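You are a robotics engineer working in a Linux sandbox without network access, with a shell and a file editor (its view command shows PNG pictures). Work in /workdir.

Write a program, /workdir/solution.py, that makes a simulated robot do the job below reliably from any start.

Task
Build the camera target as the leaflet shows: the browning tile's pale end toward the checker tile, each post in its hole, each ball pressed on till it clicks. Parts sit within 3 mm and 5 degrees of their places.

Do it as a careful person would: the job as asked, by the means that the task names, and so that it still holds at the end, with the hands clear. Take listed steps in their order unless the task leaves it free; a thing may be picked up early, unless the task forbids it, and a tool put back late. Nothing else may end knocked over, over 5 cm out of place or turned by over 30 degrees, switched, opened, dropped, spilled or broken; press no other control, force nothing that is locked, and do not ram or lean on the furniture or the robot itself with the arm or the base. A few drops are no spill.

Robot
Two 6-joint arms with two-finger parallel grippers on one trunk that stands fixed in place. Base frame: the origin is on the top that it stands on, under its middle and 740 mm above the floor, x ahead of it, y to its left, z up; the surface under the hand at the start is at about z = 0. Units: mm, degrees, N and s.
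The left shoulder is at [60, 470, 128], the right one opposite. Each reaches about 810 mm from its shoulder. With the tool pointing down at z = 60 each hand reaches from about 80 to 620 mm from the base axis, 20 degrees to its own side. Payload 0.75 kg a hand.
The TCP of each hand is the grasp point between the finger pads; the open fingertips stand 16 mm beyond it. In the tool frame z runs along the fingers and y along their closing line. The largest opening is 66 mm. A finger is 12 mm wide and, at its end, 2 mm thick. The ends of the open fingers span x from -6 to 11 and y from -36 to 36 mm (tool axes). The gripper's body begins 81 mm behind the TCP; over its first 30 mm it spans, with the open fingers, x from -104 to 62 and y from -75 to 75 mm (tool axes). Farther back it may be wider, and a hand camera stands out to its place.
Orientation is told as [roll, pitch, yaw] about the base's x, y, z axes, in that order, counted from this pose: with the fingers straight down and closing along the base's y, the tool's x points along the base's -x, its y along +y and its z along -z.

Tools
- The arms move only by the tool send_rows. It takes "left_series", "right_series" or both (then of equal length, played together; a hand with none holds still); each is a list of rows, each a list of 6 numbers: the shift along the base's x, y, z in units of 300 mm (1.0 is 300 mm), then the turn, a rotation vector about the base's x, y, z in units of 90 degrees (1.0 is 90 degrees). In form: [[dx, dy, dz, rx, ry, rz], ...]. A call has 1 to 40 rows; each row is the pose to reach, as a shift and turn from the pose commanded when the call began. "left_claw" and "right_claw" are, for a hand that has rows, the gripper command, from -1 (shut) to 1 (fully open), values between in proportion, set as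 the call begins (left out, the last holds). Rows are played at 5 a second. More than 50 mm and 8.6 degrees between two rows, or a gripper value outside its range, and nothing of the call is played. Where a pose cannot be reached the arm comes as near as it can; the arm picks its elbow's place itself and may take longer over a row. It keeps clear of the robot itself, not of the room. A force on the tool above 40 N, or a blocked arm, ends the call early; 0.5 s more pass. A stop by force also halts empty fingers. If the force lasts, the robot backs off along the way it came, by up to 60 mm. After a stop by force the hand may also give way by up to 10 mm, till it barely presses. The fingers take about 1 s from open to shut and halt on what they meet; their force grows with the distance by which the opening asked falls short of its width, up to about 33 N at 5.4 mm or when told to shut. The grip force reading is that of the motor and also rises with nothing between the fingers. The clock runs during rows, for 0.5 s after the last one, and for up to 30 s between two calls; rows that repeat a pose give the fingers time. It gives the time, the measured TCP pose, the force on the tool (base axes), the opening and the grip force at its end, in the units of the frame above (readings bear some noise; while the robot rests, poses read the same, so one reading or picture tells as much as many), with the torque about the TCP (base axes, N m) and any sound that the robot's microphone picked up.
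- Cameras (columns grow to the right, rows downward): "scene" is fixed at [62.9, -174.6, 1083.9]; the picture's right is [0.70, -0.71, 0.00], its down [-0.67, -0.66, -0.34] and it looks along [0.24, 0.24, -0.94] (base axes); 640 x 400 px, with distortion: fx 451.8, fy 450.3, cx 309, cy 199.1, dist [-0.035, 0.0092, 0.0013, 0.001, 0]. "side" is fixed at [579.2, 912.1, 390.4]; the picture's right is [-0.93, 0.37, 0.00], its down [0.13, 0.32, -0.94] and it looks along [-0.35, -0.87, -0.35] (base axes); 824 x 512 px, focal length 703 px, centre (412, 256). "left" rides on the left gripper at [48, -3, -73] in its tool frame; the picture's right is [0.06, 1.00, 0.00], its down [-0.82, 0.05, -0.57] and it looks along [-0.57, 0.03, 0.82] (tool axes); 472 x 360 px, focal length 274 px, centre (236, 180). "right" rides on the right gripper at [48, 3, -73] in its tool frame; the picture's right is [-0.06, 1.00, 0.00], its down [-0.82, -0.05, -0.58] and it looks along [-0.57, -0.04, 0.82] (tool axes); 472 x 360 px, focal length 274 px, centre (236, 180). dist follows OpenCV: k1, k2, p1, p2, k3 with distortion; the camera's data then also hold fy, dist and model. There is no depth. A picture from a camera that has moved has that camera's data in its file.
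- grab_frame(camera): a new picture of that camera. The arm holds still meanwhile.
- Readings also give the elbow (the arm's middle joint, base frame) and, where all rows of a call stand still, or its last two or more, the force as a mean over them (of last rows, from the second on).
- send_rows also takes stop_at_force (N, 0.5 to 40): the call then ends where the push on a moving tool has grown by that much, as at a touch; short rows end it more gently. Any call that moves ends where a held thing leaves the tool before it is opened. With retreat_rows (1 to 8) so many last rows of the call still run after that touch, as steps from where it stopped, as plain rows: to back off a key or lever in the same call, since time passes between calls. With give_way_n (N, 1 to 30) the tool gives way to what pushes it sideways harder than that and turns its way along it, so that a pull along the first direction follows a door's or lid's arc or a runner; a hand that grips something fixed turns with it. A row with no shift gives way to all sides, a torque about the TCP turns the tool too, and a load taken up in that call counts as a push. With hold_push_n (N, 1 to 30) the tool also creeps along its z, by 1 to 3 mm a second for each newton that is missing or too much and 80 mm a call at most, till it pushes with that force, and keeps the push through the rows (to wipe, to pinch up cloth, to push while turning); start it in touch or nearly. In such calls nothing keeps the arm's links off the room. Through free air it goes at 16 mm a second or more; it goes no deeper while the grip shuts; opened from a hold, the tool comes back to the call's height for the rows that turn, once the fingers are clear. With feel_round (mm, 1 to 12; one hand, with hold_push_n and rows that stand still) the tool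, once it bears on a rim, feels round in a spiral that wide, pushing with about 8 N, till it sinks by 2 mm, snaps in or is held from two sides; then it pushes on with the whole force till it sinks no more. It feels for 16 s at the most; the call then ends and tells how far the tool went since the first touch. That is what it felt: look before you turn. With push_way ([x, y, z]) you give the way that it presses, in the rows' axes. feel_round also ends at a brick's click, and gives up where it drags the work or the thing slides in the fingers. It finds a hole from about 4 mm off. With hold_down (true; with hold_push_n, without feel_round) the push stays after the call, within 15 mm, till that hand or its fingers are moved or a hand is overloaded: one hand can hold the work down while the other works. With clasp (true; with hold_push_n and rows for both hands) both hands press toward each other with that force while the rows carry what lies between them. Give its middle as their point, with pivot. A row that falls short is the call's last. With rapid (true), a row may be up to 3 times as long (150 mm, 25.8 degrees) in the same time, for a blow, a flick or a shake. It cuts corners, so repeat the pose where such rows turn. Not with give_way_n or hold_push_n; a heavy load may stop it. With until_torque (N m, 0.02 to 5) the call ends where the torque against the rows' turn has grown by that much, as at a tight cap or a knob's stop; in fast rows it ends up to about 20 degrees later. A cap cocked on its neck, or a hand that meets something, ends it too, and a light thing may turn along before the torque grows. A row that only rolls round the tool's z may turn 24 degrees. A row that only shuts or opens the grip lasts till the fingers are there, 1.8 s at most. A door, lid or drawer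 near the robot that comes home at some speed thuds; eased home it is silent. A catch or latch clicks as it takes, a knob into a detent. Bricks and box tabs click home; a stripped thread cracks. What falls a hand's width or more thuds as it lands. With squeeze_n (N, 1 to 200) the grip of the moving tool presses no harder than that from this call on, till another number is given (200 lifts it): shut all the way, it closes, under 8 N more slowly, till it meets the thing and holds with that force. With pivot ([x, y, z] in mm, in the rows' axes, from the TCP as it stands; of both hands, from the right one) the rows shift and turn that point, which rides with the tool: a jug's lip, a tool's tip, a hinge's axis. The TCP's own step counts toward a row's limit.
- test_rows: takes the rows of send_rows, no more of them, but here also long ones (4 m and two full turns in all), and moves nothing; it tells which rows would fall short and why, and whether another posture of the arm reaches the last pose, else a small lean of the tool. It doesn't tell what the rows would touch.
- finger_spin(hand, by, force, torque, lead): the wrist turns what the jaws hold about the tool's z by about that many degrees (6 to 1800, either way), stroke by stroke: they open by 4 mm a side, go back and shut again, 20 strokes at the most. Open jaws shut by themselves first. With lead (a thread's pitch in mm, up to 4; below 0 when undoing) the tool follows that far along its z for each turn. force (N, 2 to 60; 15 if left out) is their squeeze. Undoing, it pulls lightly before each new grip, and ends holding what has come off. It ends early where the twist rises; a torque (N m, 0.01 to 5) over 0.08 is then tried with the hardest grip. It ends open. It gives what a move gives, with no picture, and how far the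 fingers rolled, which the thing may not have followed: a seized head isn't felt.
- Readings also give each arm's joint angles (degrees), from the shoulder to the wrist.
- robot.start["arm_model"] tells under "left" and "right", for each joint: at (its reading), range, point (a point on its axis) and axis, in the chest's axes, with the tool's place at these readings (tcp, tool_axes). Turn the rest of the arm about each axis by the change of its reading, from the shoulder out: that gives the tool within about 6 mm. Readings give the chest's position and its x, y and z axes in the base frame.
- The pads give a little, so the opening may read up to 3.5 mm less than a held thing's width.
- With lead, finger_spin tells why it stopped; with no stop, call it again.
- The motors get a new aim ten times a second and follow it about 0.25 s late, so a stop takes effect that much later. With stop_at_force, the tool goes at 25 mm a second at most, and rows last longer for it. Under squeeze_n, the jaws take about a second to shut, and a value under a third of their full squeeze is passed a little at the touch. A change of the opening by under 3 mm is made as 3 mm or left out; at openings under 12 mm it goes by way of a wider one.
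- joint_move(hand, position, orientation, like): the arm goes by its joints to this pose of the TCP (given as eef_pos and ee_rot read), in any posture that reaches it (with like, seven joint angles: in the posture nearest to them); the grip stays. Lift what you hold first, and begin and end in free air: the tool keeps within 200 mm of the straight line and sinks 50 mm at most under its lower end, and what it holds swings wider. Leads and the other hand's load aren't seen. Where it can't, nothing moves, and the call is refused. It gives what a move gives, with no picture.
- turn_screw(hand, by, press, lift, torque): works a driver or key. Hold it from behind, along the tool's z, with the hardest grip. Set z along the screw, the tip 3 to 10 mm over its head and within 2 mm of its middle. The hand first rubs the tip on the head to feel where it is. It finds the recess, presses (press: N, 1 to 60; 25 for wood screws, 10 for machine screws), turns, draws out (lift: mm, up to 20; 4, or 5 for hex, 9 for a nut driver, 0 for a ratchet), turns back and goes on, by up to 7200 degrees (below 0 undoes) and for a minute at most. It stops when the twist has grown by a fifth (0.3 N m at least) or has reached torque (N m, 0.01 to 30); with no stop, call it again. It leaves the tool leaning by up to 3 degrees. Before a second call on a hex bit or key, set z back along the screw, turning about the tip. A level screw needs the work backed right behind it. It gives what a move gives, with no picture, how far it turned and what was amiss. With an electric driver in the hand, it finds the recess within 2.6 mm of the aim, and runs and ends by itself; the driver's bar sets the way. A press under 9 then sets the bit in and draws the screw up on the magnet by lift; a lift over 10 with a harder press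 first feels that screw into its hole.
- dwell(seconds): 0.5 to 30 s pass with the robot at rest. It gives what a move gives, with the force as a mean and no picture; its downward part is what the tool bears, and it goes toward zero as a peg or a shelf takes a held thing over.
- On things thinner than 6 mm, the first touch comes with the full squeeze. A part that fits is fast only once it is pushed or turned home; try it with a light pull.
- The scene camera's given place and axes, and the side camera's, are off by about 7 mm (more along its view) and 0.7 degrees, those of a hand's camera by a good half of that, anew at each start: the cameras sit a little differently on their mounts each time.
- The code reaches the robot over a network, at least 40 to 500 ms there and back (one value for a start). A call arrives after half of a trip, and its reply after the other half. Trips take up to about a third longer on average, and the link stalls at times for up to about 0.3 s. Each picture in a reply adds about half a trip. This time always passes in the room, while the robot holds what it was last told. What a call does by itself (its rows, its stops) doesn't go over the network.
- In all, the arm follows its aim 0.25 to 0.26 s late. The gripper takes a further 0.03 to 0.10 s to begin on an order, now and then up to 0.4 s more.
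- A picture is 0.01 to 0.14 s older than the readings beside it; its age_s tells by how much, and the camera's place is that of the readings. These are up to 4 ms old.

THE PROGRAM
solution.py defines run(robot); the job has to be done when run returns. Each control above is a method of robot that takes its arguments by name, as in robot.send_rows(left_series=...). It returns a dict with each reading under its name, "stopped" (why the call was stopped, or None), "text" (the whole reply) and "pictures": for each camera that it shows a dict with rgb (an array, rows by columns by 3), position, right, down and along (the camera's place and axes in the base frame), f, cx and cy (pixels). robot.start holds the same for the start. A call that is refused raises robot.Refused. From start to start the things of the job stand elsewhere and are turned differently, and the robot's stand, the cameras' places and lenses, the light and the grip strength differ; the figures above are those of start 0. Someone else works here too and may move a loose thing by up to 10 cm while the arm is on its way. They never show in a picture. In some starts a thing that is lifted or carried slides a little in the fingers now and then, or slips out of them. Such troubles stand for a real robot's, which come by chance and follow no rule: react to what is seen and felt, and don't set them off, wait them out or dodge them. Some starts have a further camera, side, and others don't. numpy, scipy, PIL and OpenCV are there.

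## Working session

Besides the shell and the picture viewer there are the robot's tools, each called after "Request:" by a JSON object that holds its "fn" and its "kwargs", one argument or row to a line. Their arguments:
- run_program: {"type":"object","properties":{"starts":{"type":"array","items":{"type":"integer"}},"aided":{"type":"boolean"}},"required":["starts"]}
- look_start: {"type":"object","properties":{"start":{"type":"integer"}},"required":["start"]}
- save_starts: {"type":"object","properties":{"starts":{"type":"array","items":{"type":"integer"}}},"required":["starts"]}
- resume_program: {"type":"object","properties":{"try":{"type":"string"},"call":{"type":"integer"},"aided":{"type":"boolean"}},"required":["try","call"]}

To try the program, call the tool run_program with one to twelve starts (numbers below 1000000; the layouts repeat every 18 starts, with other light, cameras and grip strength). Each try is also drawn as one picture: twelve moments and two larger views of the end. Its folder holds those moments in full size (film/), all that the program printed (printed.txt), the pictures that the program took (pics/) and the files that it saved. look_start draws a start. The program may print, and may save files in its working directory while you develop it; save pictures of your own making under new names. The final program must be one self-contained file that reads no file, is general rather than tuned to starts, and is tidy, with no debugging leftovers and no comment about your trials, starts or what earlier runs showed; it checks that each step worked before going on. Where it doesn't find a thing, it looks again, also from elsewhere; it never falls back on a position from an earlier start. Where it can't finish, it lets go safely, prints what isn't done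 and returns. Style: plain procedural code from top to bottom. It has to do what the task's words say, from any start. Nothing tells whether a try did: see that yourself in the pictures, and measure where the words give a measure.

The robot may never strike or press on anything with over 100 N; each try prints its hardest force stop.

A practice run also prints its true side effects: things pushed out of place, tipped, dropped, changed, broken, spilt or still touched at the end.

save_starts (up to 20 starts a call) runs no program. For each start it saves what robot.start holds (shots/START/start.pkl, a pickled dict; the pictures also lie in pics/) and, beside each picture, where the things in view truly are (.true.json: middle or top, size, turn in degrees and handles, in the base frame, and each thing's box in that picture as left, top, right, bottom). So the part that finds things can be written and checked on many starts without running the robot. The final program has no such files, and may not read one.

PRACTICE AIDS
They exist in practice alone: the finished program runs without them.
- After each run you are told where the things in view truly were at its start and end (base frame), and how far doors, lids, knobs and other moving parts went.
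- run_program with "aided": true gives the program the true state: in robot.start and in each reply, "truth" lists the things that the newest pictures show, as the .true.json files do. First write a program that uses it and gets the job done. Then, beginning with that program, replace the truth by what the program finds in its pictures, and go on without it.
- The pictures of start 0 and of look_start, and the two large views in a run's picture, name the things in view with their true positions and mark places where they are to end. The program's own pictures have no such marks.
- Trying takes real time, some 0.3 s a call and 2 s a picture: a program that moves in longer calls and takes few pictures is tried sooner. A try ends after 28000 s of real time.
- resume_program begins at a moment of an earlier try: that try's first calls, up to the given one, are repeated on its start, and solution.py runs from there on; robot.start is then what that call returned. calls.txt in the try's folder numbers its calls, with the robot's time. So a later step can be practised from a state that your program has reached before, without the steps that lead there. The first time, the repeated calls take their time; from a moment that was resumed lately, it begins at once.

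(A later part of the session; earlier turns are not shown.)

```bash
cd /workdir; cat src/d_fit.py src/e_room.py
```

```text
# ---------------------------------------------------------------- pictures

def look(arm):
    picture = arm["robot"].grab_frame(camera=arm["hand"])["pictures"][arm["hand"]]
    arm["q"] = inverse(arm["side"], read_camera(picture) @ inv(arm["mount"]))
    return {"arm": arm, "q": arm["q"], "gap": arm["gap"], "held": arm["held"], "rgb": np.float32(picture["rgb"]),
            "f": picture["f"], "centre": np.array([picture["cx"], picture["cy"]]) - 0.5}


def camera_pose(view):
    return hand_pose(view["arm"], view["q"]) @ view["arm"]["camera"]


def project(view, points):
    """Pixels of points that are given in the camera's frame."""
    return view["f"] * points[..., :2] / np.maximum(points[..., 2:], 1) + view["centre"]


def sample(image, pixels, border=cv2.BORDER_REPLICATE):
    return cv2.remap(image, np.float32(pixels), None, cv2.INTER_LINEAR, borderMode=border)


def cover(view, mask, points, margin=0):
    """Mark the convex hull of points, given in the camera's frame, in a mask."""
    hull = cv2.convexHull(np.int32(project(view, points).clip(-9000, 9000).round()))
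    cv2.fillConvexPoly(mask, hull, 1)
    if margin:
        cv2.polylines(mask, [hull], True, 1, 2 * margin)


def finger_mask(view, margin=3):
    """The pixels that the hand's own fingers hide."""
    mask = np.zeros(view["rgb"].shape[:2], np.uint8)
    blade = [(-1.6, 0, 16), (8.5, 0, 16), (8.5, 2, 16), (-25, 6.5, -50), (-25, 30, -50),
             (17, 20, -27), (17, 3, -27)]
    knuckle = [(x, y, z) for x, z in ((24.5, -38), (29, -47), (29, -65), (-25, -65)) for y in (6, 28)]
    for sign in (-1, 1):
        for part in (blade, knuckle):
            points = (np.array(part) + [0, view["gap"] / 2, 0]) * [1, sign, 1]
            cover(view, mask, apply(inv(view["arm"]["camera"]), points), margin)
    return mask


# ---------------------------------------------------------------- outlines
# An outline is a list of rows: a point, the edge's direction there, and the way to
# the side that shows more of the thing's tint. It depends on where the eye is.

GREY, BLUISH = np.full(3, 1 / 3), np.array([-0.5, -0.5, 1])


def edge(start, end, toward, spacing=3.0):
    start, end = np.array(start, float), np.array(end, float)
    count = max(int(norm(end - start) / spacing), 2)
    points = np.linspace(start, end, 2 * count + 1)[1::2]
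    return np.hstack([points, np.tile(np.r_[unit(end - start), toward], (count, 1))])


def circle(centre, radius, count, axes=np.eye(3)):
    angles = np.linspace(0, 2 * np.pi, count, endpoint=False)[:, None]
    out = np.cos(angles) * axes[0] + np.sin(angles) * axes[1]
    return np.hstack([centre + radius * out, np.cross(axes[2], out), -out])


def reverse(outline):
    return outline * np.repeat([1, 1, -1], 3)


def rectangle(half_x, half_y):
    """The four sides of a rectangle as start, end and outward direction."""
    corners = np.array([(1, -1, 0), (1, 1, 0), (-1, 1, 0), (-1, -1, 0), (1, -1, 0)])
    return [(a * [half_x, half_y, 0], b * [half_x, half_y, 0], (a + b) / 2)
            for a, b in zip(corners, corners[1:])]


def top_edges(eye, half):
    """The edges of a box's top face, at z = 0, that stand out against the table."""
    return np.vstack([edge(start, end, out, 5) for start, end, out in rectangle(*half) if (eye - start) @ out <= 0])


def finger_outline(gap):
    edges = []
    for sign in (-1, 1):
        def at(x, y, z):
            return x, sign * (gap / 2 + y), z
        edges += [edge(at(7, -0.1, 16), at(0, -0.1, 16), (0, -sign, 0), 0.7),
                  edge(at(-1.6, -0.1, 16), at(-14.3, 3.5, -19), (0, -sign, 0), 1.5),
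                  edge(at(8.3, 2, 16), at(12.4, 10.5, -4), (1, 0, 0.5), 1)]
    return np.vstack(edges)


def plate_outline(eye):
    """The plate's edges, the white rings round its holes and the white rims of its pockets."""
    edges = [top_edges(eye, PLATE_HALF)]
    for x, y in RINGS:
        edges += [circle((x, y, 0.1), RING_RADIUS, 24), reverse(circle((x, y, 0.1), HOLE_RADIUS, 12))]
    for name, (x, y) in POCKETS.items():
        for start, end, out in rectangle(*TILE_HALF[name]):
            rod = np.array([x, y, RIM_HEIGHT - 0.4]) + 2 * out
            across = unit(np.cross(end - start, eye - start - rod))
            for side in (across, -across):
                edges.append(edge(start + rod + 1.2 * side, end + rod + 1.2 * side, -side, 5))
    return np.vstack(edges)


def checker_outline(eye):
    edges = []
    for i in range(7):
        for j in range(5):
            if (i + j) % 2:
                centre = np.array([10 * i - 30, 10 * j - 20, 0])
                edges += [edge(centre + 0.8 * start + out, centre + 0.8 * end + out, out)
                          for start, end, out in rectangle(5, 5)]
    return np.vstack(edges)


def browning_outline(eye):
    """The white border and the steps between the five shades."""
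    half_x, half_y = np.array(TILE_HALF["browning tile"]) - 2
    edges = [edge(start, end, out) for start, end, out in rectangle(half_x, half_y)]
    edges += [edge((x, -half_y, 0), (x, half_y, 0), (-1, 0, 0)) for x in np.linspace(-half_x, half_x, 6)[1:-1]]
    return np.vstack(edges)


def post_cylinders(name):
    """Flange, shaft, pin and stud, each as radius, lowest and highest z."""
    top = SHAFT_TOP[name]
    return [(FLANGE_RADIUS, 0, FLANGE_HEIGHT), (SHAFT_RADIUS, FLANGE_HEIGHT, top),
            (PIN_RADIUS, -PIN_LENGTH, 0), (STUD_RADIUS, top, top + STUD_LENGTH)]


def pierced(eye, points, radius, low, high):
    """Whether the lines of sight through the points meet a cylinder about the z axis."""
    rays = points - eye + 1e-9
    near, far = np.sort((np.array([[low], [high]]) - eye[2]) / rays[:, 2], axis=0)
    nearest = np.clip(-(rays[:, :2] @ eye[:2]) / (rays[:, :2] ** 2).sum(axis=1), near, far)
    return norm(eye[:2] + nearest[:, None] * rays[:, :2], axis=1) < radius


def post_outline(name, eye):
    """The silhouette of a post's coloured part."""
    cylinders, edges = post_cylinders(name), []
    for radius, low, high in cylinders[:2]:
        edges += [circle((0, 0, z), radius, int(4 * radius)) for z in (low, high)]
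        graze = np.degrees(np.arccos(min(radius / norm(eye[:2]), 1)))
        for angle in heading(eye) + np.array([-graze, graze]):
            out = radius * turn("z", angle)[:3, 0]
            edges.append(edge(out + [0, 0, low], out + [0, 0, high], -out, min(2, (high - low) / 6)))
    outline = np.vstack(edges)
    for radius, low, high in cylinders:
        outline = outline[~pierced(eye, outline[:, :3], radius - 0.01, low + 0.01, high - 0.01)]
    inside = np.clip(outline[:, 2], FLANGE_HEIGHT / 2, SHAFT_TOP[name] - 5)[:, None] * [0, 0, 1]
    outline[:, 6:] = unit(inside - outline[:, :3])
    return outline


def ball_outline(eye):
    sight, sine = unit(eye), BALL_RADIUS / norm(eye)
    across = unit(np.cross(sight, [0.01, 0.02, 1]))
    return circle(BALL_RADIUS * sine * sight, BALL_RADIUS * np.sqrt(1 - sine ** 2), 48,
                  [across, np.cross(sight, across), sight])


# A shape is an outline, the mix of colours that rises across it, and the least such rise.
# With two mixes, a change of either in any direction counts.
SHAPES = {"plate": (plate_outline, GREY, 0.025),
          "checker tile": (checker_outline, GREY, 0.06),
          "browning tile": (browning_outline, np.array([0, 0.4, 0.6]), 0.02),
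          "block": (lambda eye: reverse(top_edges(eye, BLOCK_HALF)), np.array([1, -0.5, -0.5]), 0.015),
          "strip": (lambda eye: reverse(top_edges(eye, STRIP_HALF)), -GREY, 0.025),
          "ball": (ball_outline, np.c_[GREY, 3 * BLUISH], 0.015)}
TINTS = {"red post": (1, -0.7, -0.3), "blue post": (-0.7, -0.3, 1), "green post": (-0.7, 1, -0.3),
         "yellow post": (0.4, 0.6, -1), "purple post": (0.2, -1, 0.8)}
SHAPES.update({name: (partial(post_outline, name), np.array(tint), 0.015) for name, tint in TINTS.items()})

# The colours of the plain things, as shares of the table's red, green and blue.
COLOURS = {"block": (0.93, 0.74, 0.58), "strip": (0.47, 0.49, 0.57), "ball": (0.91, 0.94, 1.06),
           "red post": (0.94, 0.35, 0.37), "blue post": (0.31, 0.45, 0.86), "green post": (0.31, 0.61, 0.38),
           "yellow post": (1.01, 0.81, 0.24), "purple post": (0.54, 0.37, 0.85)}
MIDDLE_BROWN = (1.04, 0.77, 0.41)


def likeness(colours, wanted):
    """How near colours are to a wanted one, from 0 to 1."""
    hue, brightness = wanted / np.mean(wanted), colours.mean(axis=-1, keepdims=True) + 1e-3
    off_hue = norm(colours / brightness - hue, axis=-1) / (0.03 + 0.27 * norm(hue - 1))
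    off_brightness = np.log(brightness[..., 0] / np.mean(wanted)) / (0.2 + 0.35 * norm(hue - 1))
    return np.exp(-(off_hue ** 2 + off_brightness ** 2) / 2)


# ---------------------------------------------------------------- fitting

def find_edges(view, tint, pixels, normals, reach):
    """How far along each normal the tint rises most, and how steeply."""
    steps = np.arange(-reach - 3, reach + 3.1, 0.5)
    line = pixels[:, None] + steps[:, None] * normals[:, None]
    beside = (normals[:, ::-1] * [1, -1])[:, None]
    colours = sum(sample(view["rgb"], line + k * beside) for k in (-1, 0, 1)) / 3 / view["arm"]["table"]
    rise = 2 * ndimage.gaussian_filter1d(colours @ tint, max(1.5, reach / 4), axis=1, order=1)
    if tint.ndim == 2:
        rise = norm(rise, axis=2)
    peak = (rise >= ndimage.maximum_filter1d(rise, 3, axis=1)) & (abs(steps) <= reach)
    best = np.argmax(peak * rise * np.exp(-0.3 * (steps / reach) ** 2), axis=1)
    rows = np.arange(len(best))
    # The exact place is taken in linear light, where blur doesn't shift an edge.
    slope = norm(ndimage.gaussian_filter1d(colours ** 2.2, 1.2, axis=1, order=1), axis=2)
    slope *= abs(steps - steps[best, None]) <= 1.5
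    weight = np.maximum(slope - 0.5 * slope.max(axis=1, keepdims=True), 0) + 1e-12
    return weight @ steps / weight.sum(axis=1), (peak * rise)[rows, best]


def fit(view, camera, shape, prior, spread, mask, reaches, start=None):
    """Move a pose, within its spread round a prior, till the shape's outline lies on the picture's edges.

    Returns the pose, the share of the visible outline that was matched, the share of
    the outline that is visible, and the information matrix of the result.
    """
    outline_from, tint, least = shape
    to_camera, firmness = inv(camera), 1 / np.square(spread)
    pose = prior if start is None else start
    size = np.array(view["rgb"].shape[1::-1])
    for reach in reaches:
        outline = outline_from(apply(inv(pose), camera[:3, 3]))
        total = len(outline)
        pixels = project(view, apply(to_camera @ pose, outline[:, :3]))
        visible = ((pixels > 3) & (pixels < size - 4)).all(axis=1)
        if mask is not None:
            columns, rows = np.int32(pixels[visible].round()).T
            visible[visible] = mask[rows, columns] == 0
        if visible.sum() < 12:
            return {"pose": prior, "match": 0.0, "seen": 0.0, "information": np.diag(firmness)}
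        outline, pixels = outline[visible], pixels[visible]
        along, toward = (project(view, apply(to_camera @ pose, outline[:, :3] + 0.1 * way)) - pixels
                         for way in (outline[:, 3:6], outline[:, 6:]))
        normals = unit(along[:, ::-1] * [1, -1])
        normals *= np.where((normals * toward).sum(axis=1, keepdims=True) < 0, -1, 1)
        offsets, strength = find_edges(view, tint, pixels, normals, reach)
        goals = (pixels * normals).sum(axis=1) + offsets
        for tolerance in np.array([0.6, 0.4, 0.3, 0.2, 0.2]) * reach:
            arms = outline[:, :3] @ pose[:3, :3].T
            points = apply(to_camera, arms + pose[:3, 3])
            pixels = project(view, points)
            errors = (pixels * normals).sum(axis=1) - goals
            depthwise = -((pixels - view["centre"]) * normals).sum(axis=1)
            pull = np.c_[view["f"] * normals, depthwise] / points[:, 2:] @ to_camera[:3, :3]
            jacobian = np.hstack([pull, np.radians(np.cross(arms, pull))])
            weights = (strength > least) / (1 + (errors / tolerance) ** 2) ** 2 / (0.3 * reach) ** 2
            information = jacobian.T * weights @ jacobian + np.diag(firmness)
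            gradient = jacobian.T @ (weights * errors) + firmness * difference(prior, pose)
            pose = nudge(pose, -np.linalg.solve(information, gradient))
    match = np.mean((strength > least) & (abs(errors) < 0.8))
    return {"pose": pose, "match": match, "seen": len(outline) / total, "information": information}


def best_fit(view, camera, name, pose, spread, mask):
    """A fit near the expected outline; if that matches badly, also over a wider range and at other depths."""
    attempt = partial(fit, view, camera, SHAPES[name], pose, spread, mask)
    sight = unit(pose[:3, 3] - camera[:3, 3])
    best = first = attempt((5, 3, 2, 2))
    for reaches, deeper in (((16, 8, 4, 2, 2), 0), ((32, 16, 8, 4, 2, 2), 0), ((5, 3, 2, 2), -4), ((5, 3, 2, 2), 4)):
        if best["match"] < 0.93:
            other = attempt(reaches, shift(*deeper * sight) @ best["pose"] if deeper else pose)
            best = max(best, other, key=lambda result: result["match"] * min(result["seen"], first["seen"] or 1))
    return best


# ---------------------------------------------------------------- searching

MAP_CORNER, MAP_END, MAP_STEP = np.array([-80, -720]), (760, 780), 2.5


def colours_at(views, points):
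    """The colours at a grid of points, mostly from near and steep views; NaN where none shows them."""
    total, weights = 0, 0
    for view in views:
        inner = cv2.distanceTransform(np.pad(1 - view["mask"], 1), cv2.DIST_L1, 3)[1:-1, 1:-1]
        camera = camera_pose(view)
        seen = np.float32(apply(inv(camera), points))
        layers = sample(np.dstack([view["rgb"] / view["arm"]["table"], (inner - 1).clip(0, 30)]),
                        project(view, seen), cv2.BORDER_CONSTANT)
        nearness = 300 * (camera[2, 3] - points[..., 2:]) ** 2 / norm(seen, axis=-1, keepdims=True) ** 3
        weight = layers[..., 3:] * nearness ** 8
        total, weights = total + weight * layers[..., :3], weights + weight
    return total / np.where(weights > 0, weights, np.nan)


def top_view(views, height):
    """A map of the table's colours as they would lie on a level plane."""
    x, y = np.meshgrid(*(np.arange(low, high, MAP_STEP) for low, high in zip(MAP_CORNER, MAP_END)))
    return colours_at(views, np.dstack([x, y, np.full(x.shape, height)]))


def search_map(colours, name, rest, yaws, count):
    """The likeliest poses of a thing on a map: its rest pose, shifted and turned by one of the yaws."""
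    outline_from, tint, _ = SHAPES[name]
    feature = likeness(colours, COLOURS[name]) if name in COLOURS else colours @ tint
    # Slopes and the outline's normals are complex numbers, so one correlation scores all shifts.
    slopes = np.nan_to_num(np.gradient(feature, axis=1) + 1j * np.gradient(feature, axis=0))
    spectrum = fft.fft2(np.complex64(ndimage.gaussian_filter(slopes, 1)))
    outline, scores = outline_from(apply(inv(rest), (1, 0, 1e4))), []
    for yaw in yaws:
        spin, kernel = turn("z", yaw) @ rest, np.zeros_like(spectrum)
        columns, rows = np.int32((apply(spin, outline[:, :3])[:, :2] / MAP_STEP).round()).T
        np.add.at(kernel, (rows, columns), unit(outline[:, 6:] @ spin[:2, :3].T) @ [1, 1j])
        scores.append(fft.ifft2(spectrum * fft.fft2(kernel).conj()).real)
    best, which = np.max(scores, axis=0), np.argmax(scores, axis=0)
    if name == "browning tile":
        best = best * ndimage.maximum_filter(np.nan_to_num(likeness(colours, MIDDLE_BROWN)), 7)
    peaks = np.argwhere(best == ndimage.maximum_filter(best, 9))
    peaks = peaks[np.argsort(-best[tuple(peaks.T)])[:count]]
    return [shift(*MAP_CORNER + MAP_STEP * peak[::-1]) @ turn("z", yaws[which[tuple(peak)]]) @ rest
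            for peak in peaks]


# ---------------------------------------------------------------- keeping clear
# A solid is a pose, half sizes in x and y, a corner radius, its lowest and highest z,
# and the margin that the hand keeps from it.

def solid(pose, half_x, half_y, radius, low, high, margin):
    return np.r_[inv(pose)[:3].ravel(), half_x, half_y, radius, low, high, margin]


def block_points(low, high, spacing):
    """Points on the surface of a box."""
    axes = [np.linspace(a, b, int((b - a) / spacing) + 2) for a, b in zip(low, high)]
    points = np.stack(np.meshgrid(*axes), axis=-1).reshape(-1, 3)
    return points[((points == low) | (points == high)).any(axis=1)]


BODY = np.vstack([block_points((-22, -75, -105), (22, 75, -81), 16),
                  block_points((-104, -24, -135), (-60, 24, -93), 16),
                  block_points((42, -12, -88), (62, 12, -68), 16),
                  block_points((-40, -35, -230), (35, 35, -115), 25)])


@cache
def hand_points(gap):
    """Points on the gripper, in the tool's frame."""
    depths = [-81, -42, -20, 0, 16]
    parts = [BODY]
    for z in np.linspace(-72, 16, 12):
        back, front, thick = (np.interp(z, depths, sizes) for sizes in
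                              ([-22, -25, -16, -8, -2], [24, 30, 23, 14, 9], [27, 27, 21, 10, 2.5]))
        blade = block_points((back, gap / 2, z), (front, gap / 2 + thick, z), 15)[::2]
        parts += [blade, blade * [1, -1, 1]]
    return np.vstack(parts)


def loaded_hand(arm, gap):
    """Points on the gripper and on what it holds."""
    points, held = hand_points(round(gap)), arm["held"]
    return np.vstack([points, apply(held["in_hand"], thing_points(held))]) if held else points


def corner_distance(a, b):
    return np.sqrt(np.maximum(a, 0) ** 2 + np.maximum(b, 0) ** 2) + np.minimum(np.maximum(a, b), 0)


def distances(points, solids):
    """Each point's distance from each solid, less the solid's margin."""
    frames = solids[:, :12].reshape(-1, 3, 4)
    half_x, half_y, radius, low, high, margin = solids[:, 12:].T[..., None]
    x, y, z = (frames[:, :, :3] @ points.T + frames[:, :, 3:]).transpose(1, 0, 2)
    side = corner_distance(abs(x) - half_x, abs(y) - half_y) - radius
    return corner_distance(side, np.maximum(low - z, z - high)) - margin


def clearance(points, solids):
    """The least distance between points and solids; all beyond 40 mm counts the same."""
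    middle = points.mean(axis=0, keepdims=True)
    near = distances(middle, solids)[:, 0] < norm(points - middle, axis=1).max() + 40
    return distances(points, solids[near]).min(initial=40)


TABLE = solid(np.eye(4), 0, 0, 5000, -500, 0, 2)
UNEXPLORED = np.array([solid(np.eye(4), 0, 0, 5000, -500, 130, 0),
                       solid(shift(470, 0, 130) @ turn("y", 36), 0, 700, 10, -100, 170, 10)])
ROBOT = np.array([solid(np.eye(4), 0, 0, 30, 0, 75, 25), solid(turn("y", -13), 0, 0, 25, 0, 900, 15)]
                 + [solid(shift(60, y), 6, 6, 94, 0, 76, 14) for y in (-470, 470)])


def room_at(arm, q, points, solids):
    """The clearance of the hand, given by its points, from the solids and the robot itself."""
    return min(clearance(apply(hand_pose(arm, q), points), solids),
               clearance(apply(forward(arm["side"], q), points), ROBOT))


def raised(arm, q, level):
    """Joints with the tool lifted to a level, and drawn in as far as reach demands."""
    pose = hand_pose(arm, q)
    rise = level - pose[2, 3]
    inward = unit(shoulder(arm["side"])[:2, 3] - pose[:2, 3])
    for pull in range(0, 250, 10) if rise > 0 else ():
        lifted = joints_for(arm, shift(*(pull * inward), rise) @ pose)
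        if lifted[2] > LOWEST[2]:
            lifted[5] = q[5] + (lifted[5] - q[5] + 180) % 360 - 180
            return lifted.clip(LOWEST - 4, HIGHEST + 2)
    return q


def travel(arm, goal, solids, opening=None):
    """Go to the goal's joints by the lowest way that passes everything with room to spare."""
    side = arm["side"]
    points = loaded_hand(arm, max(arm["gap"], opening or 0))
    best = None
    for level in (0, 70, 100, 130, 160, 200, 250, 320):
        corners = [arm["q"], raised(arm, arm["q"], level), raised(arm, goal, level), goal]
        legs = [(a, b, mm) for a, b, mm in zip(corners, corners[1:], (25, 44, 25)) if a is not b]
        dense = [arm["q"]] + [q for a, b, _ in legs for q in between(side, a, b, 15, 6)]
        poses = [hand_pose(arm, q) for q in dense]
        room = np.array([room_at(arm, q, points, solids) for q in dense])
        gone = np.cumsum([0] + [norm(a[:3, 3] - b[:3, 3]) for a, b in zip(poses, poses[1:])])
        wanted = np.minimum(np.minimum(room[0] + 0.2 * gone, room[-1] + 0.2 * (gone[-1] - gone)) - 3, 20)
        slack = (room - wanted).min()
        if best is None or slack > best[0]:
            best = slack, legs
        if slack >= 0:
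            break
    path = [q for a, b, mm in best[1] for q in between(side, a, b, mm, 7.6)]
    arm["trim"] = arm["trim"] / 2
    return follow(arm, path, opening)


def facing(azimuth, tilt):
    """The tool's orientation with its fingers leaning by tilt toward the azimuth."""
    return turn("z", azimuth) @ turn("y", -tilt) @ DOWN


def viewpoints(arm, point, distance, solids, tilts):
    """Joints from which the hand camera sees a point just above the fingertips."""
    ahead = arm["camera"][:3, 3] + distance * turn("y", -17)[:3, 2]
    points = loaded_hand(arm, FULL_OPENING)
    found = []
    for tilt in tilts:
        for azimuth in range(0, 360, 20):
            pose = shift(*point) @ facing(azimuth, tilt) @ shift(*-ahead)
            q = joints_for(arm, pose)
            if joint_room(q) > 0 and room_at(arm, q, points, solids) > 15:
                found.append(q)
    return found
```

```bash
cd /workdir; cat src/f_calib.py src/g_things.py src/h_find.py
```

```text
# ---------------------------------------------------------------- survey and calibration

def survey(arm, aside):
    """Pictures of all of the table on the arm's side, from bearings that are turned aside by some degrees."""
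    views = []
    for radius, height, tilt, bearings in ((175, 320, -12, (-30, 10, 50, 90)),
                                           (400, 300, 5, range(86, -21, -21))):
        for bearing in bearings:
            pose = (shoulder(arm["side"]) @ turn("z", arm["side"] * (bearing - aside))
                    @ shift(radius, 0, height - 128) @ facing(0, tilt))
            travel(arm, joints_for(arm, pose), UNEXPLORED, None if arm["held"] else FULL_OPENING)
            views.append(look(arm))
    travel(arm, PARKED, UNEXPLORED)
    return views


def learn_camera(arm, views):
    """Take the table's colour, and the camera's place on the hand from the fingers' outline."""
    arm["table"] = np.median([view["rgb"][:100, 100:-100] for view in views], axis=(0, 1, 2))
    fingers = (lambda eye: finger_outline(arm["gap"]), GREY, 0.05)
    fits = [fit(view, np.eye(4), fingers, inv(arm["mount"]), [5, 5, 5, 0.5, 0.5, 0.5],
                None, (30, 20, 10, 4, 2, 2)) for view in views]
    fits = sorted(fits, key=lambda result: -result["match"])[:5]
    steps = [difference(arm["mount"], inv(result["pose"])) for result in fits]
    arm["camera"] = nudge(arm["mount"], np.median(steps, axis=0))


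def level(pose, height):
    return shift(*pose[:2, 3], height) @ turn("z", heading(pose[:2, 0]))


def in_view(view, point):
    pixel = project(view, apply(inv(camera_pose(view)), point))
    return bool(np.all((pixel > 0) & (pixel < view["rgb"].shape[1::-1])))


def spot_plate(view, guess=None):
    """Fit the plate in one picture, even if the camera's pose is rough; None if it isn't there."""
    camera, mask = camera_pose(view), finger_mask(view)
    poses = [guess] if guess is not None else search_map(
        top_view([dict(view, mask=mask)], PLATE_HEIGHT), "plate", rest_pose("plate"), range(0, 360, 4), 4)
    fits = [fit(view, camera, SHAPES["plate"], pose, [15, 15, 15, 3, 3, 3], mask, (12, 8, 4, 2, 2))
            for pose in poses]
    best = max(fits, key=lambda result: result["match"] * result["seen"])
    if best["match"] > 0.65 and best["seen"] > 0.4:
        return dict(best, q=view["q"], camera=camera)
    return spot_plate(view) if guess is not None else None


def first_sight(views):
    """The plate's rough pose, from the pictures that show most dark ground."""
    def darkness(view):
        dark = top_view([dict(view, mask=finger_mask(view))], PLATE_HEIGHT).mean(axis=2) < 0.5
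        return cv2.erode(cv2.dilate(np.uint8(dark), np.ones((10, 10))), np.ones((30, 30))).sum()

    for view in sorted(views, key=darkness, reverse=True):
        seen = spot_plate(view)
        if seen:
            return level(seen["pose"], PLATE_HEIGHT)
    raise Setback("the plate isn't seen")


def disagreement(arm, seen, plate):
    """How far a sighting of the plate is from what the arm's model expects."""
    camera = hand_pose(arm, seen["q"]) @ arm["camera"]
    return difference(seen["pose"], seen["camera"] @ inv(camera) @ plate)


def solve_arm(arm, sightings, camera):
    """Fit base, joint offsets and camera to sightings of the plate. Returns the plate's pose."""
    spread = np.r_[6, 6, 6, 0.5, 0.5, 1, 1, 1, 2.5, 2.5, 2.5, 0.3, 0.3, 0.6, 0.5, 0.5, 0.5, 50, 50, 10]
    floor = np.diag(np.repeat([0.5, 0.1], 3) ** 2)
    weights = [inv(np.linalg.cholesky(4 * inv(seen["information"]) + floor)) for seen in sightings]
    pivot, tips, plate = shoulder(arm["side"]), shift(3, 0, 16), level(sightings[-1]["pose"], PLATE_HEIGHT)

    def take(x):
        arm["base"] = nudge(pivot, np.r_[x[:5], 0]) @ inv(pivot)
        arm["offsets"] = x[5:11]
        arm["camera"] = nudge(tips, x[11:17]) @ inv(tips) @ camera
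        return nudge(plate, np.r_[x[17:19], 0, 0, 0, x[19]])

    def errors(x):
        pose = take(x)
        misses = [weight @ disagreement(arm, seen, pose) for seen, weight in zip(sightings, weights)]
        return np.r_[np.ravel(misses), x / spread]

    return take(least_squares(errors, np.zeros(20), x_scale=spread, loss="soft_l1", f_scale=2).x)


def calibrate(arm, views, plate):
    """Look at the plate from well-spread postures and fit the arm's model to what is seen."""
    camera = arm["camera"]
    sightings = list(filter(None, [spot_plate(view, plate) for view in views if in_view(view, plate[:3, 3])]))
    postures = [q for distance in (240, 300)
                for q in viewpoints(arm, plate[:3, 3], distance, UNEXPLORED, (-15, 0, 15, 30))]
    postures = postures or [view["q"] for view in views]
    taken = [seen["q"] for seen in sightings] + [arm["q"]]
    for _ in range(5):
        taken.append(max(postures, key=lambda q: norm((q - taken) * [2, 2, 2, 2, 2, 0.7], axis=1).min()))
    for q in sorted(taken[-5:], key=lambda q: q[5]):
        if sightings:
            plate = solve_arm(arm, sightings, camera)
        travel(arm, q, UNEXPLORED)
        sightings += filter(None, [spot_plate(look(arm), plate)])
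    travel(arm, PARKED, UNEXPLORED)
    if len(sightings) < 4:
        raise Setback("the plate isn't seen often enough to calibrate on it")
    plate = solve_arm(arm, sightings, camera)
    note("calibrated", [norm(disagreement(arm, seen, plate)[:3]).round(1).item() for seen in sightings])
    if max(norm(disagreement(arm, seen, plate)[:3]) for seen in sightings) > 15:
        raise Setback("the sightings of the plate don't agree")
    return plate


def get_bearings(arms, surveys):
    """Calibrate both arms on the plate and bring them into one frame. Returns the plate."""
    for arm, views in zip(arms, surveys):
        arm.update(base=np.eye(4), offsets=np.zeros(6))
        learn_camera(arm, views)
    guess = first_sight(sum(surveys, []))
    poses = [calibrate(arm, views, guess) for arm, views in zip(arms, surveys)]
    plate = nudge(poses[0], difference(*poses) / 2)
    for arm, pose in zip(arms, poses):
        arm["base"] = plate @ inv(pose) @ arm["base"]
    return {"name": "plate", "pose": plate}


# ---------------------------------------------------------------- things
# A thing is a dict with a name and a pose. A part that is in its place also has "on",
# the plate or post that bears it, and "local", its pose there. The plate comes first.

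def bodies(name):
    """A thing's bulk as rounded boxes: half sizes in x and y, radius, lowest and highest z."""
    if name in HOLES:
        return [(0, 0, *cylinder) for cylinder in post_cylinders(name)]
    if name in TILE_HALF:
        return [(*TILE_HALF[name], 0, -TILE_HEIGHT, 0)]
    return {"ball": [(0, 0, BALL_RADIUS, -BALL_RADIUS, BALL_RADIUS), (0, 0, NECK_RADIUS, -NECK_END, 0)],
            "plate": [(*PLATE_HALF, 0, -PLATE_HEIGHT, RIM_HEIGHT)],
            "block": [(*BLOCK_HALF, 0, -TOPS["block"], 0)],
            "strip": [(*STRIP_HALF, 0, -TOPS["strip"], 5)]}[name]


@cache
def body_points(half_x, half_y, radius, low, high):
    if not radius:
        return block_points((-half_x, -half_y, low), (half_x, half_y, high), 17)
    return np.vstack([circle((0, 0, z), radius, 12)[:, :3]
                      for z in np.linspace(low, high, int((high - low) / 20) + 2)])


def thing_points(thing):
    return np.vstack([body_points(*body) for body in bodies(thing["name"])])


def middle(thing):
    return apply(thing["pose"], thing_points(thing).mean(axis=0))


def among(thing, things):
    return any(thing is other for other in things)


def in_place(things):
    return [thing for thing in things if "on" in thing]


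def lacking(things):
    """The names of the parts that aren't among the things."""
    names = [thing["name"] for thing in things]
    return [name for name in PARTS for _ in range(COUNTS[name] - names.count(name))]


BOARD = shift(0, -102) @ turn("x", -30)  # the leaflet's slanted face, in its x and z


def solids_of(things):
    """The table and the things as solids; a post that stands loose gets a wider berth."""
    solids = [TABLE]
    for thing in things:
        if thing["name"] == "leaflet":
            solids += [solid(thing["pose"] @ BOARD, 210, 0, 5, 0, 312, 8),
                       solid(shift(thing["pose"][0, 3] + 125), 0, 2000, 20, 0, 900, 8)]
            continue
        loose = "on" not in thing and thing["name"] != "plate"
        solids += [solid(thing["pose"], *body, 2 * loose + 3 * (loose and thing["name"] in HOLES))
                   for body in bodies(thing["name"])]
    return np.array(solids)


def carry_along(things):
    """Let the parts that are in their places follow the plate."""
    for thing in in_place(things):
        thing["pose"] = thing["on"]["pose"] @ thing["local"]


def rest_pose(name, lying=False):
    """A thing's pose on the table at the origin; a post may stand on its pin or lie."""
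    if name in TOPS:
        return shift(z=TOPS[name])
    if not lying:
        return shift(z=PIN_LENGTH if name in HOLES else NECK_END)
    slope = heading((SHAFT_TOP[name] - FLANGE_HEIGHT, FLANGE_RADIUS - SHAFT_RADIUS))
    return shift(z=FLANGE_RADIUS) @ turn("y", 90 + slope)


# ---------------------------------------------------------------- finding things

def hidden(view, things, target=None):
    """The pixels where the fingers, the leaflet or parts in front of the target hide the view."""
    mask, arm = finger_mask(view), view["arm"]
    to_camera = inv(camera_pose(view))
    farthest = apply(to_camera @ target["pose"], thing_points(target))[:, 2].max() if target else np.inf
    for thing in things:
        if thing["name"] == "leaflet":
            points = apply(to_camera @ thing["pose"] @ BOARD, block_points((-210, 0, 0), (210, 0, 310), 30))
            if (points[:, 2] > 30).any():
                cover(view, mask, points[points[:, 2] > 30])
        elif thing is not target and thing["name"] in PARTS:
            pose = inv(arm["camera"]) @ thing["in_hand"] if thing is view["held"] else to_camera @ thing["pose"]
            for body in bodies(thing["name"]):
                points = apply(pose, body_points(*body))
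                if 5 < points[:, 2].min() < farthest:
                    cover(view, mask, points, 3)
    return mask


def find_leaflet(views):
    """The leaflet by its three dark drawings and the bare paper round them; None if it isn't seen."""
    dark = [(x + 36 * u + 7.3 * v, z - 17 * v - 8.3 * u)
            for x, z in ((-135, 197), (0, 62)) for u in (-1, -0.3, 0.3, 1) for v in (-1, 1)]
    dark += [(x, z) for x in (80, 134, 187) for z in (37, 72, 108)]
    bright = [(120, 292), (190, 280), (-130, 255), (0, 245), (-190, 60), (-75, 30), (0, 130), (130, 20),
              (-150, 155), (-200, 235), (-80, 240), (-190, 160), (40, 105), (-20, 25), (200, 120), (66, 40)]
    pattern = apply(BOARD, np.insert(dark + bright, 1, 0, axis=1))
    best = np.array([580, 0, -90])
    for reach, step in (((150, 500, 10), (12, 12, 10)), ((15, 15, 9), (3, 3, 1.5))):
        x, y, yaws = (np.arange(b - r, b + r + 1, s) for b, r, s in zip(best, reach, step))
        spots = np.array([(i, j, 0) for i in x for j in y])
        scores = []
        for yaw in yaws:
            grey = colours_at(views, spots[:, None] + apply(turn("z", yaw), pattern)).mean(axis=2)
            grey = np.nan_to_num(grey, nan=0.7).clip(0.35, 1)
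            scores.append(grey[:, len(dark):].mean(axis=1) - grey[:, :len(dark)].mean(axis=1))
        which, spot = np.unravel_index(np.argmax(scores), np.shape(scores))
        best = np.r_[spots[spot, :2], yaws[which]]
    note("leaflet", np.max(scores))
    return {"name": "leaflet", "pose": shift(*best[:2]) @ turn("z", best[2])} if np.max(scores) > 0.3 else None


def evidence(view, name, result, mask):
    """How well a fit is borne out by the edges and, for a plain thing, by its colour ending there."""
    if name not in COLOURS:
        return result["match"]
    camera, pose = camera_pose(view), result["pose"]
    outline = SHAPES[name][0](apply(inv(pose), camera[:3, 3]))
    points = [outline[:, :3] + inward * outline[:, 6:] for inward in (-5, 4.5, 9)]
    pixels = project(view, apply(inv(camera) @ pose, points))
    clear = sample(1 - mask, pixels, cv2.BORDER_CONSTANT).all(axis=0)
    outer, inner, core = likeness(sample(view["rgb"], pixels) / view["arm"]["table"], COLOURS[name])
    agree = np.minimum(inner, core) > np.maximum(outer, 0.15)
    return (result["match"] + (agree & clear).sum() / max(clear.sum(), 1)) / 2


def verify(views, thing, things):
    """Fit a thing in the pictures that show it best. Returns how well they bear it out, from 0 to 1."""
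    name, pose, fits = thing["name"], thing["pose"], []
    spread, floor = np.array([8, 8, 4, 2, 2, 6]), np.diag(np.repeat([1.5, 0.3], 3) ** 2)
    for view in sorted(views, key=lambda view: norm((camera_pose(view) - pose)[:3, 3])):
        if len(fits) < 4 and in_view(view, pose[:3, 3]):
            mask = hidden(view, things, thing)
            result = fit(view, camera_pose(view), SHAPES[name], pose, spread, mask, (6, 3, 2, 2))
            if result["seen"] > (0.2 if name == "plate" else 0.5):
                fits.append(dict(result, match=evidence(view, name, result, mask)))
    good = [result for result in fits if result["match"] > 0.55]
    if good:
        weights = [inv(2 * inv(result["information"]) + floor) for result in good]
        pulls = [weight @ difference(pose, result["pose"]) for weight, result in zip(weights, good)]
        thing["pose"] = nudge(pose, np.linalg.solve(sum(weights), sum(pulls)))
    note("verify", thing, fits)
    return np.mean(sorted([0.5] + [result["match"] for result in fits])[-2:]) if fits else 0


def guesses(colours, name, things):
    """The poses that the map suggests for a thing, on the table or on what lies there."""
    yaws = range(0, 360 if name in ("plate", "browning tile") else 180, 4) if name in TOPS else [0]
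    poses = search_map(colours, name, rest_pose(name), yaws, 20 if name == "ball" else 3)
    if name in HOLES:
        poses += search_map(colours, name, rest_pose(name, lying=True), range(0, 360, 6), 3)
    floors = [thing for thing in things if name in PARTS and thing["name"] in ("plate", "block", "strip")]
    for pose in poses:
        under = [TOPS[thing["name"]] for thing in floors
                 if (abs(apply(inv(thing["pose"]), pose[:3, 3])[:2]) < bodies(thing["name"])[0][:2]).all()]
        yield shift(z=max(under, default=0)) @ pose


def find_plate(views, colours, things):
    """Find the plate again, with all that is on it."""
    plate, found = things[0], []
    for pose in [plate["pose"], *guesses(colours, "plate", things)]:
        plate["pose"] = pose
        carry_along(things)
        found.append((verify(views, plate, things), plate["pose"]))
    score, pose = max(found, key=lambda pair: pair[0])
    plate["pose"] = level(pose if score > 0.55 else found[0][1], PLATE_HEIGHT)
    carry_along(things)
    if score <= 0.55:
        raise Setback("the plate isn't seen")


def take_stock(views, known):
    """All things as the pictures of a survey show them. What was known serves as further guesses."""
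    held = [thing for thing in known if any(view["held"] is thing for view in views)]
    for view in views:
        view["mask"] = finger_mask(view)
    leaflet = find_leaflet(views)
    if not leaflet:
        raise Setback("the leaflet isn't seen")
    things = [known[0], leaflet] + in_place(known)
    for view in views:
        view["mask"] = hidden(view, [leaflet] + [view["held"]] * bool(view["held"]))
    colours = top_view(views, 15)
    find_plate(views, colours, things)
    for name in ("block", "strip", *PARTS):
        placed = [thing for thing in things if thing["name"] == name]
        poses = [thing["pose"] for thing in known if thing["name"] == name and "on" not in thing]
        loose = [{"name": name, "pose": pose} for pose in [*poses, *guesses(colours, name, things)]]
        # A part that went into its place counts as there unless it is clearly seen elsewhere.
        scores = [max(verify(views, thing, things) + 0.2, 0.7) for thing in placed]
        carry_along(things)
        scores += [verify(views, thing, things + held) for thing in loose]
        things = [thing for thing in things if thing["name"] != name]
        chosen = [thing for thing in held if thing["name"] == name]
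        for score, thing in sorted(zip(scores, placed + loose), key=lambda pair: -pair[0]):
            parts = [other for other in things + chosen if other["name"] in PARTS and not among(other, held)]
            free = "on" in thing or all(norm(middle(thing) - middle(other)) > 18 for other in parts)
            note("candidate", thing, score, free)
            if score > 0.6 and free and len(chosen) < COUNTS.get(name, 1):
                chosen.append(thing)
        things += chosen
    return things
```

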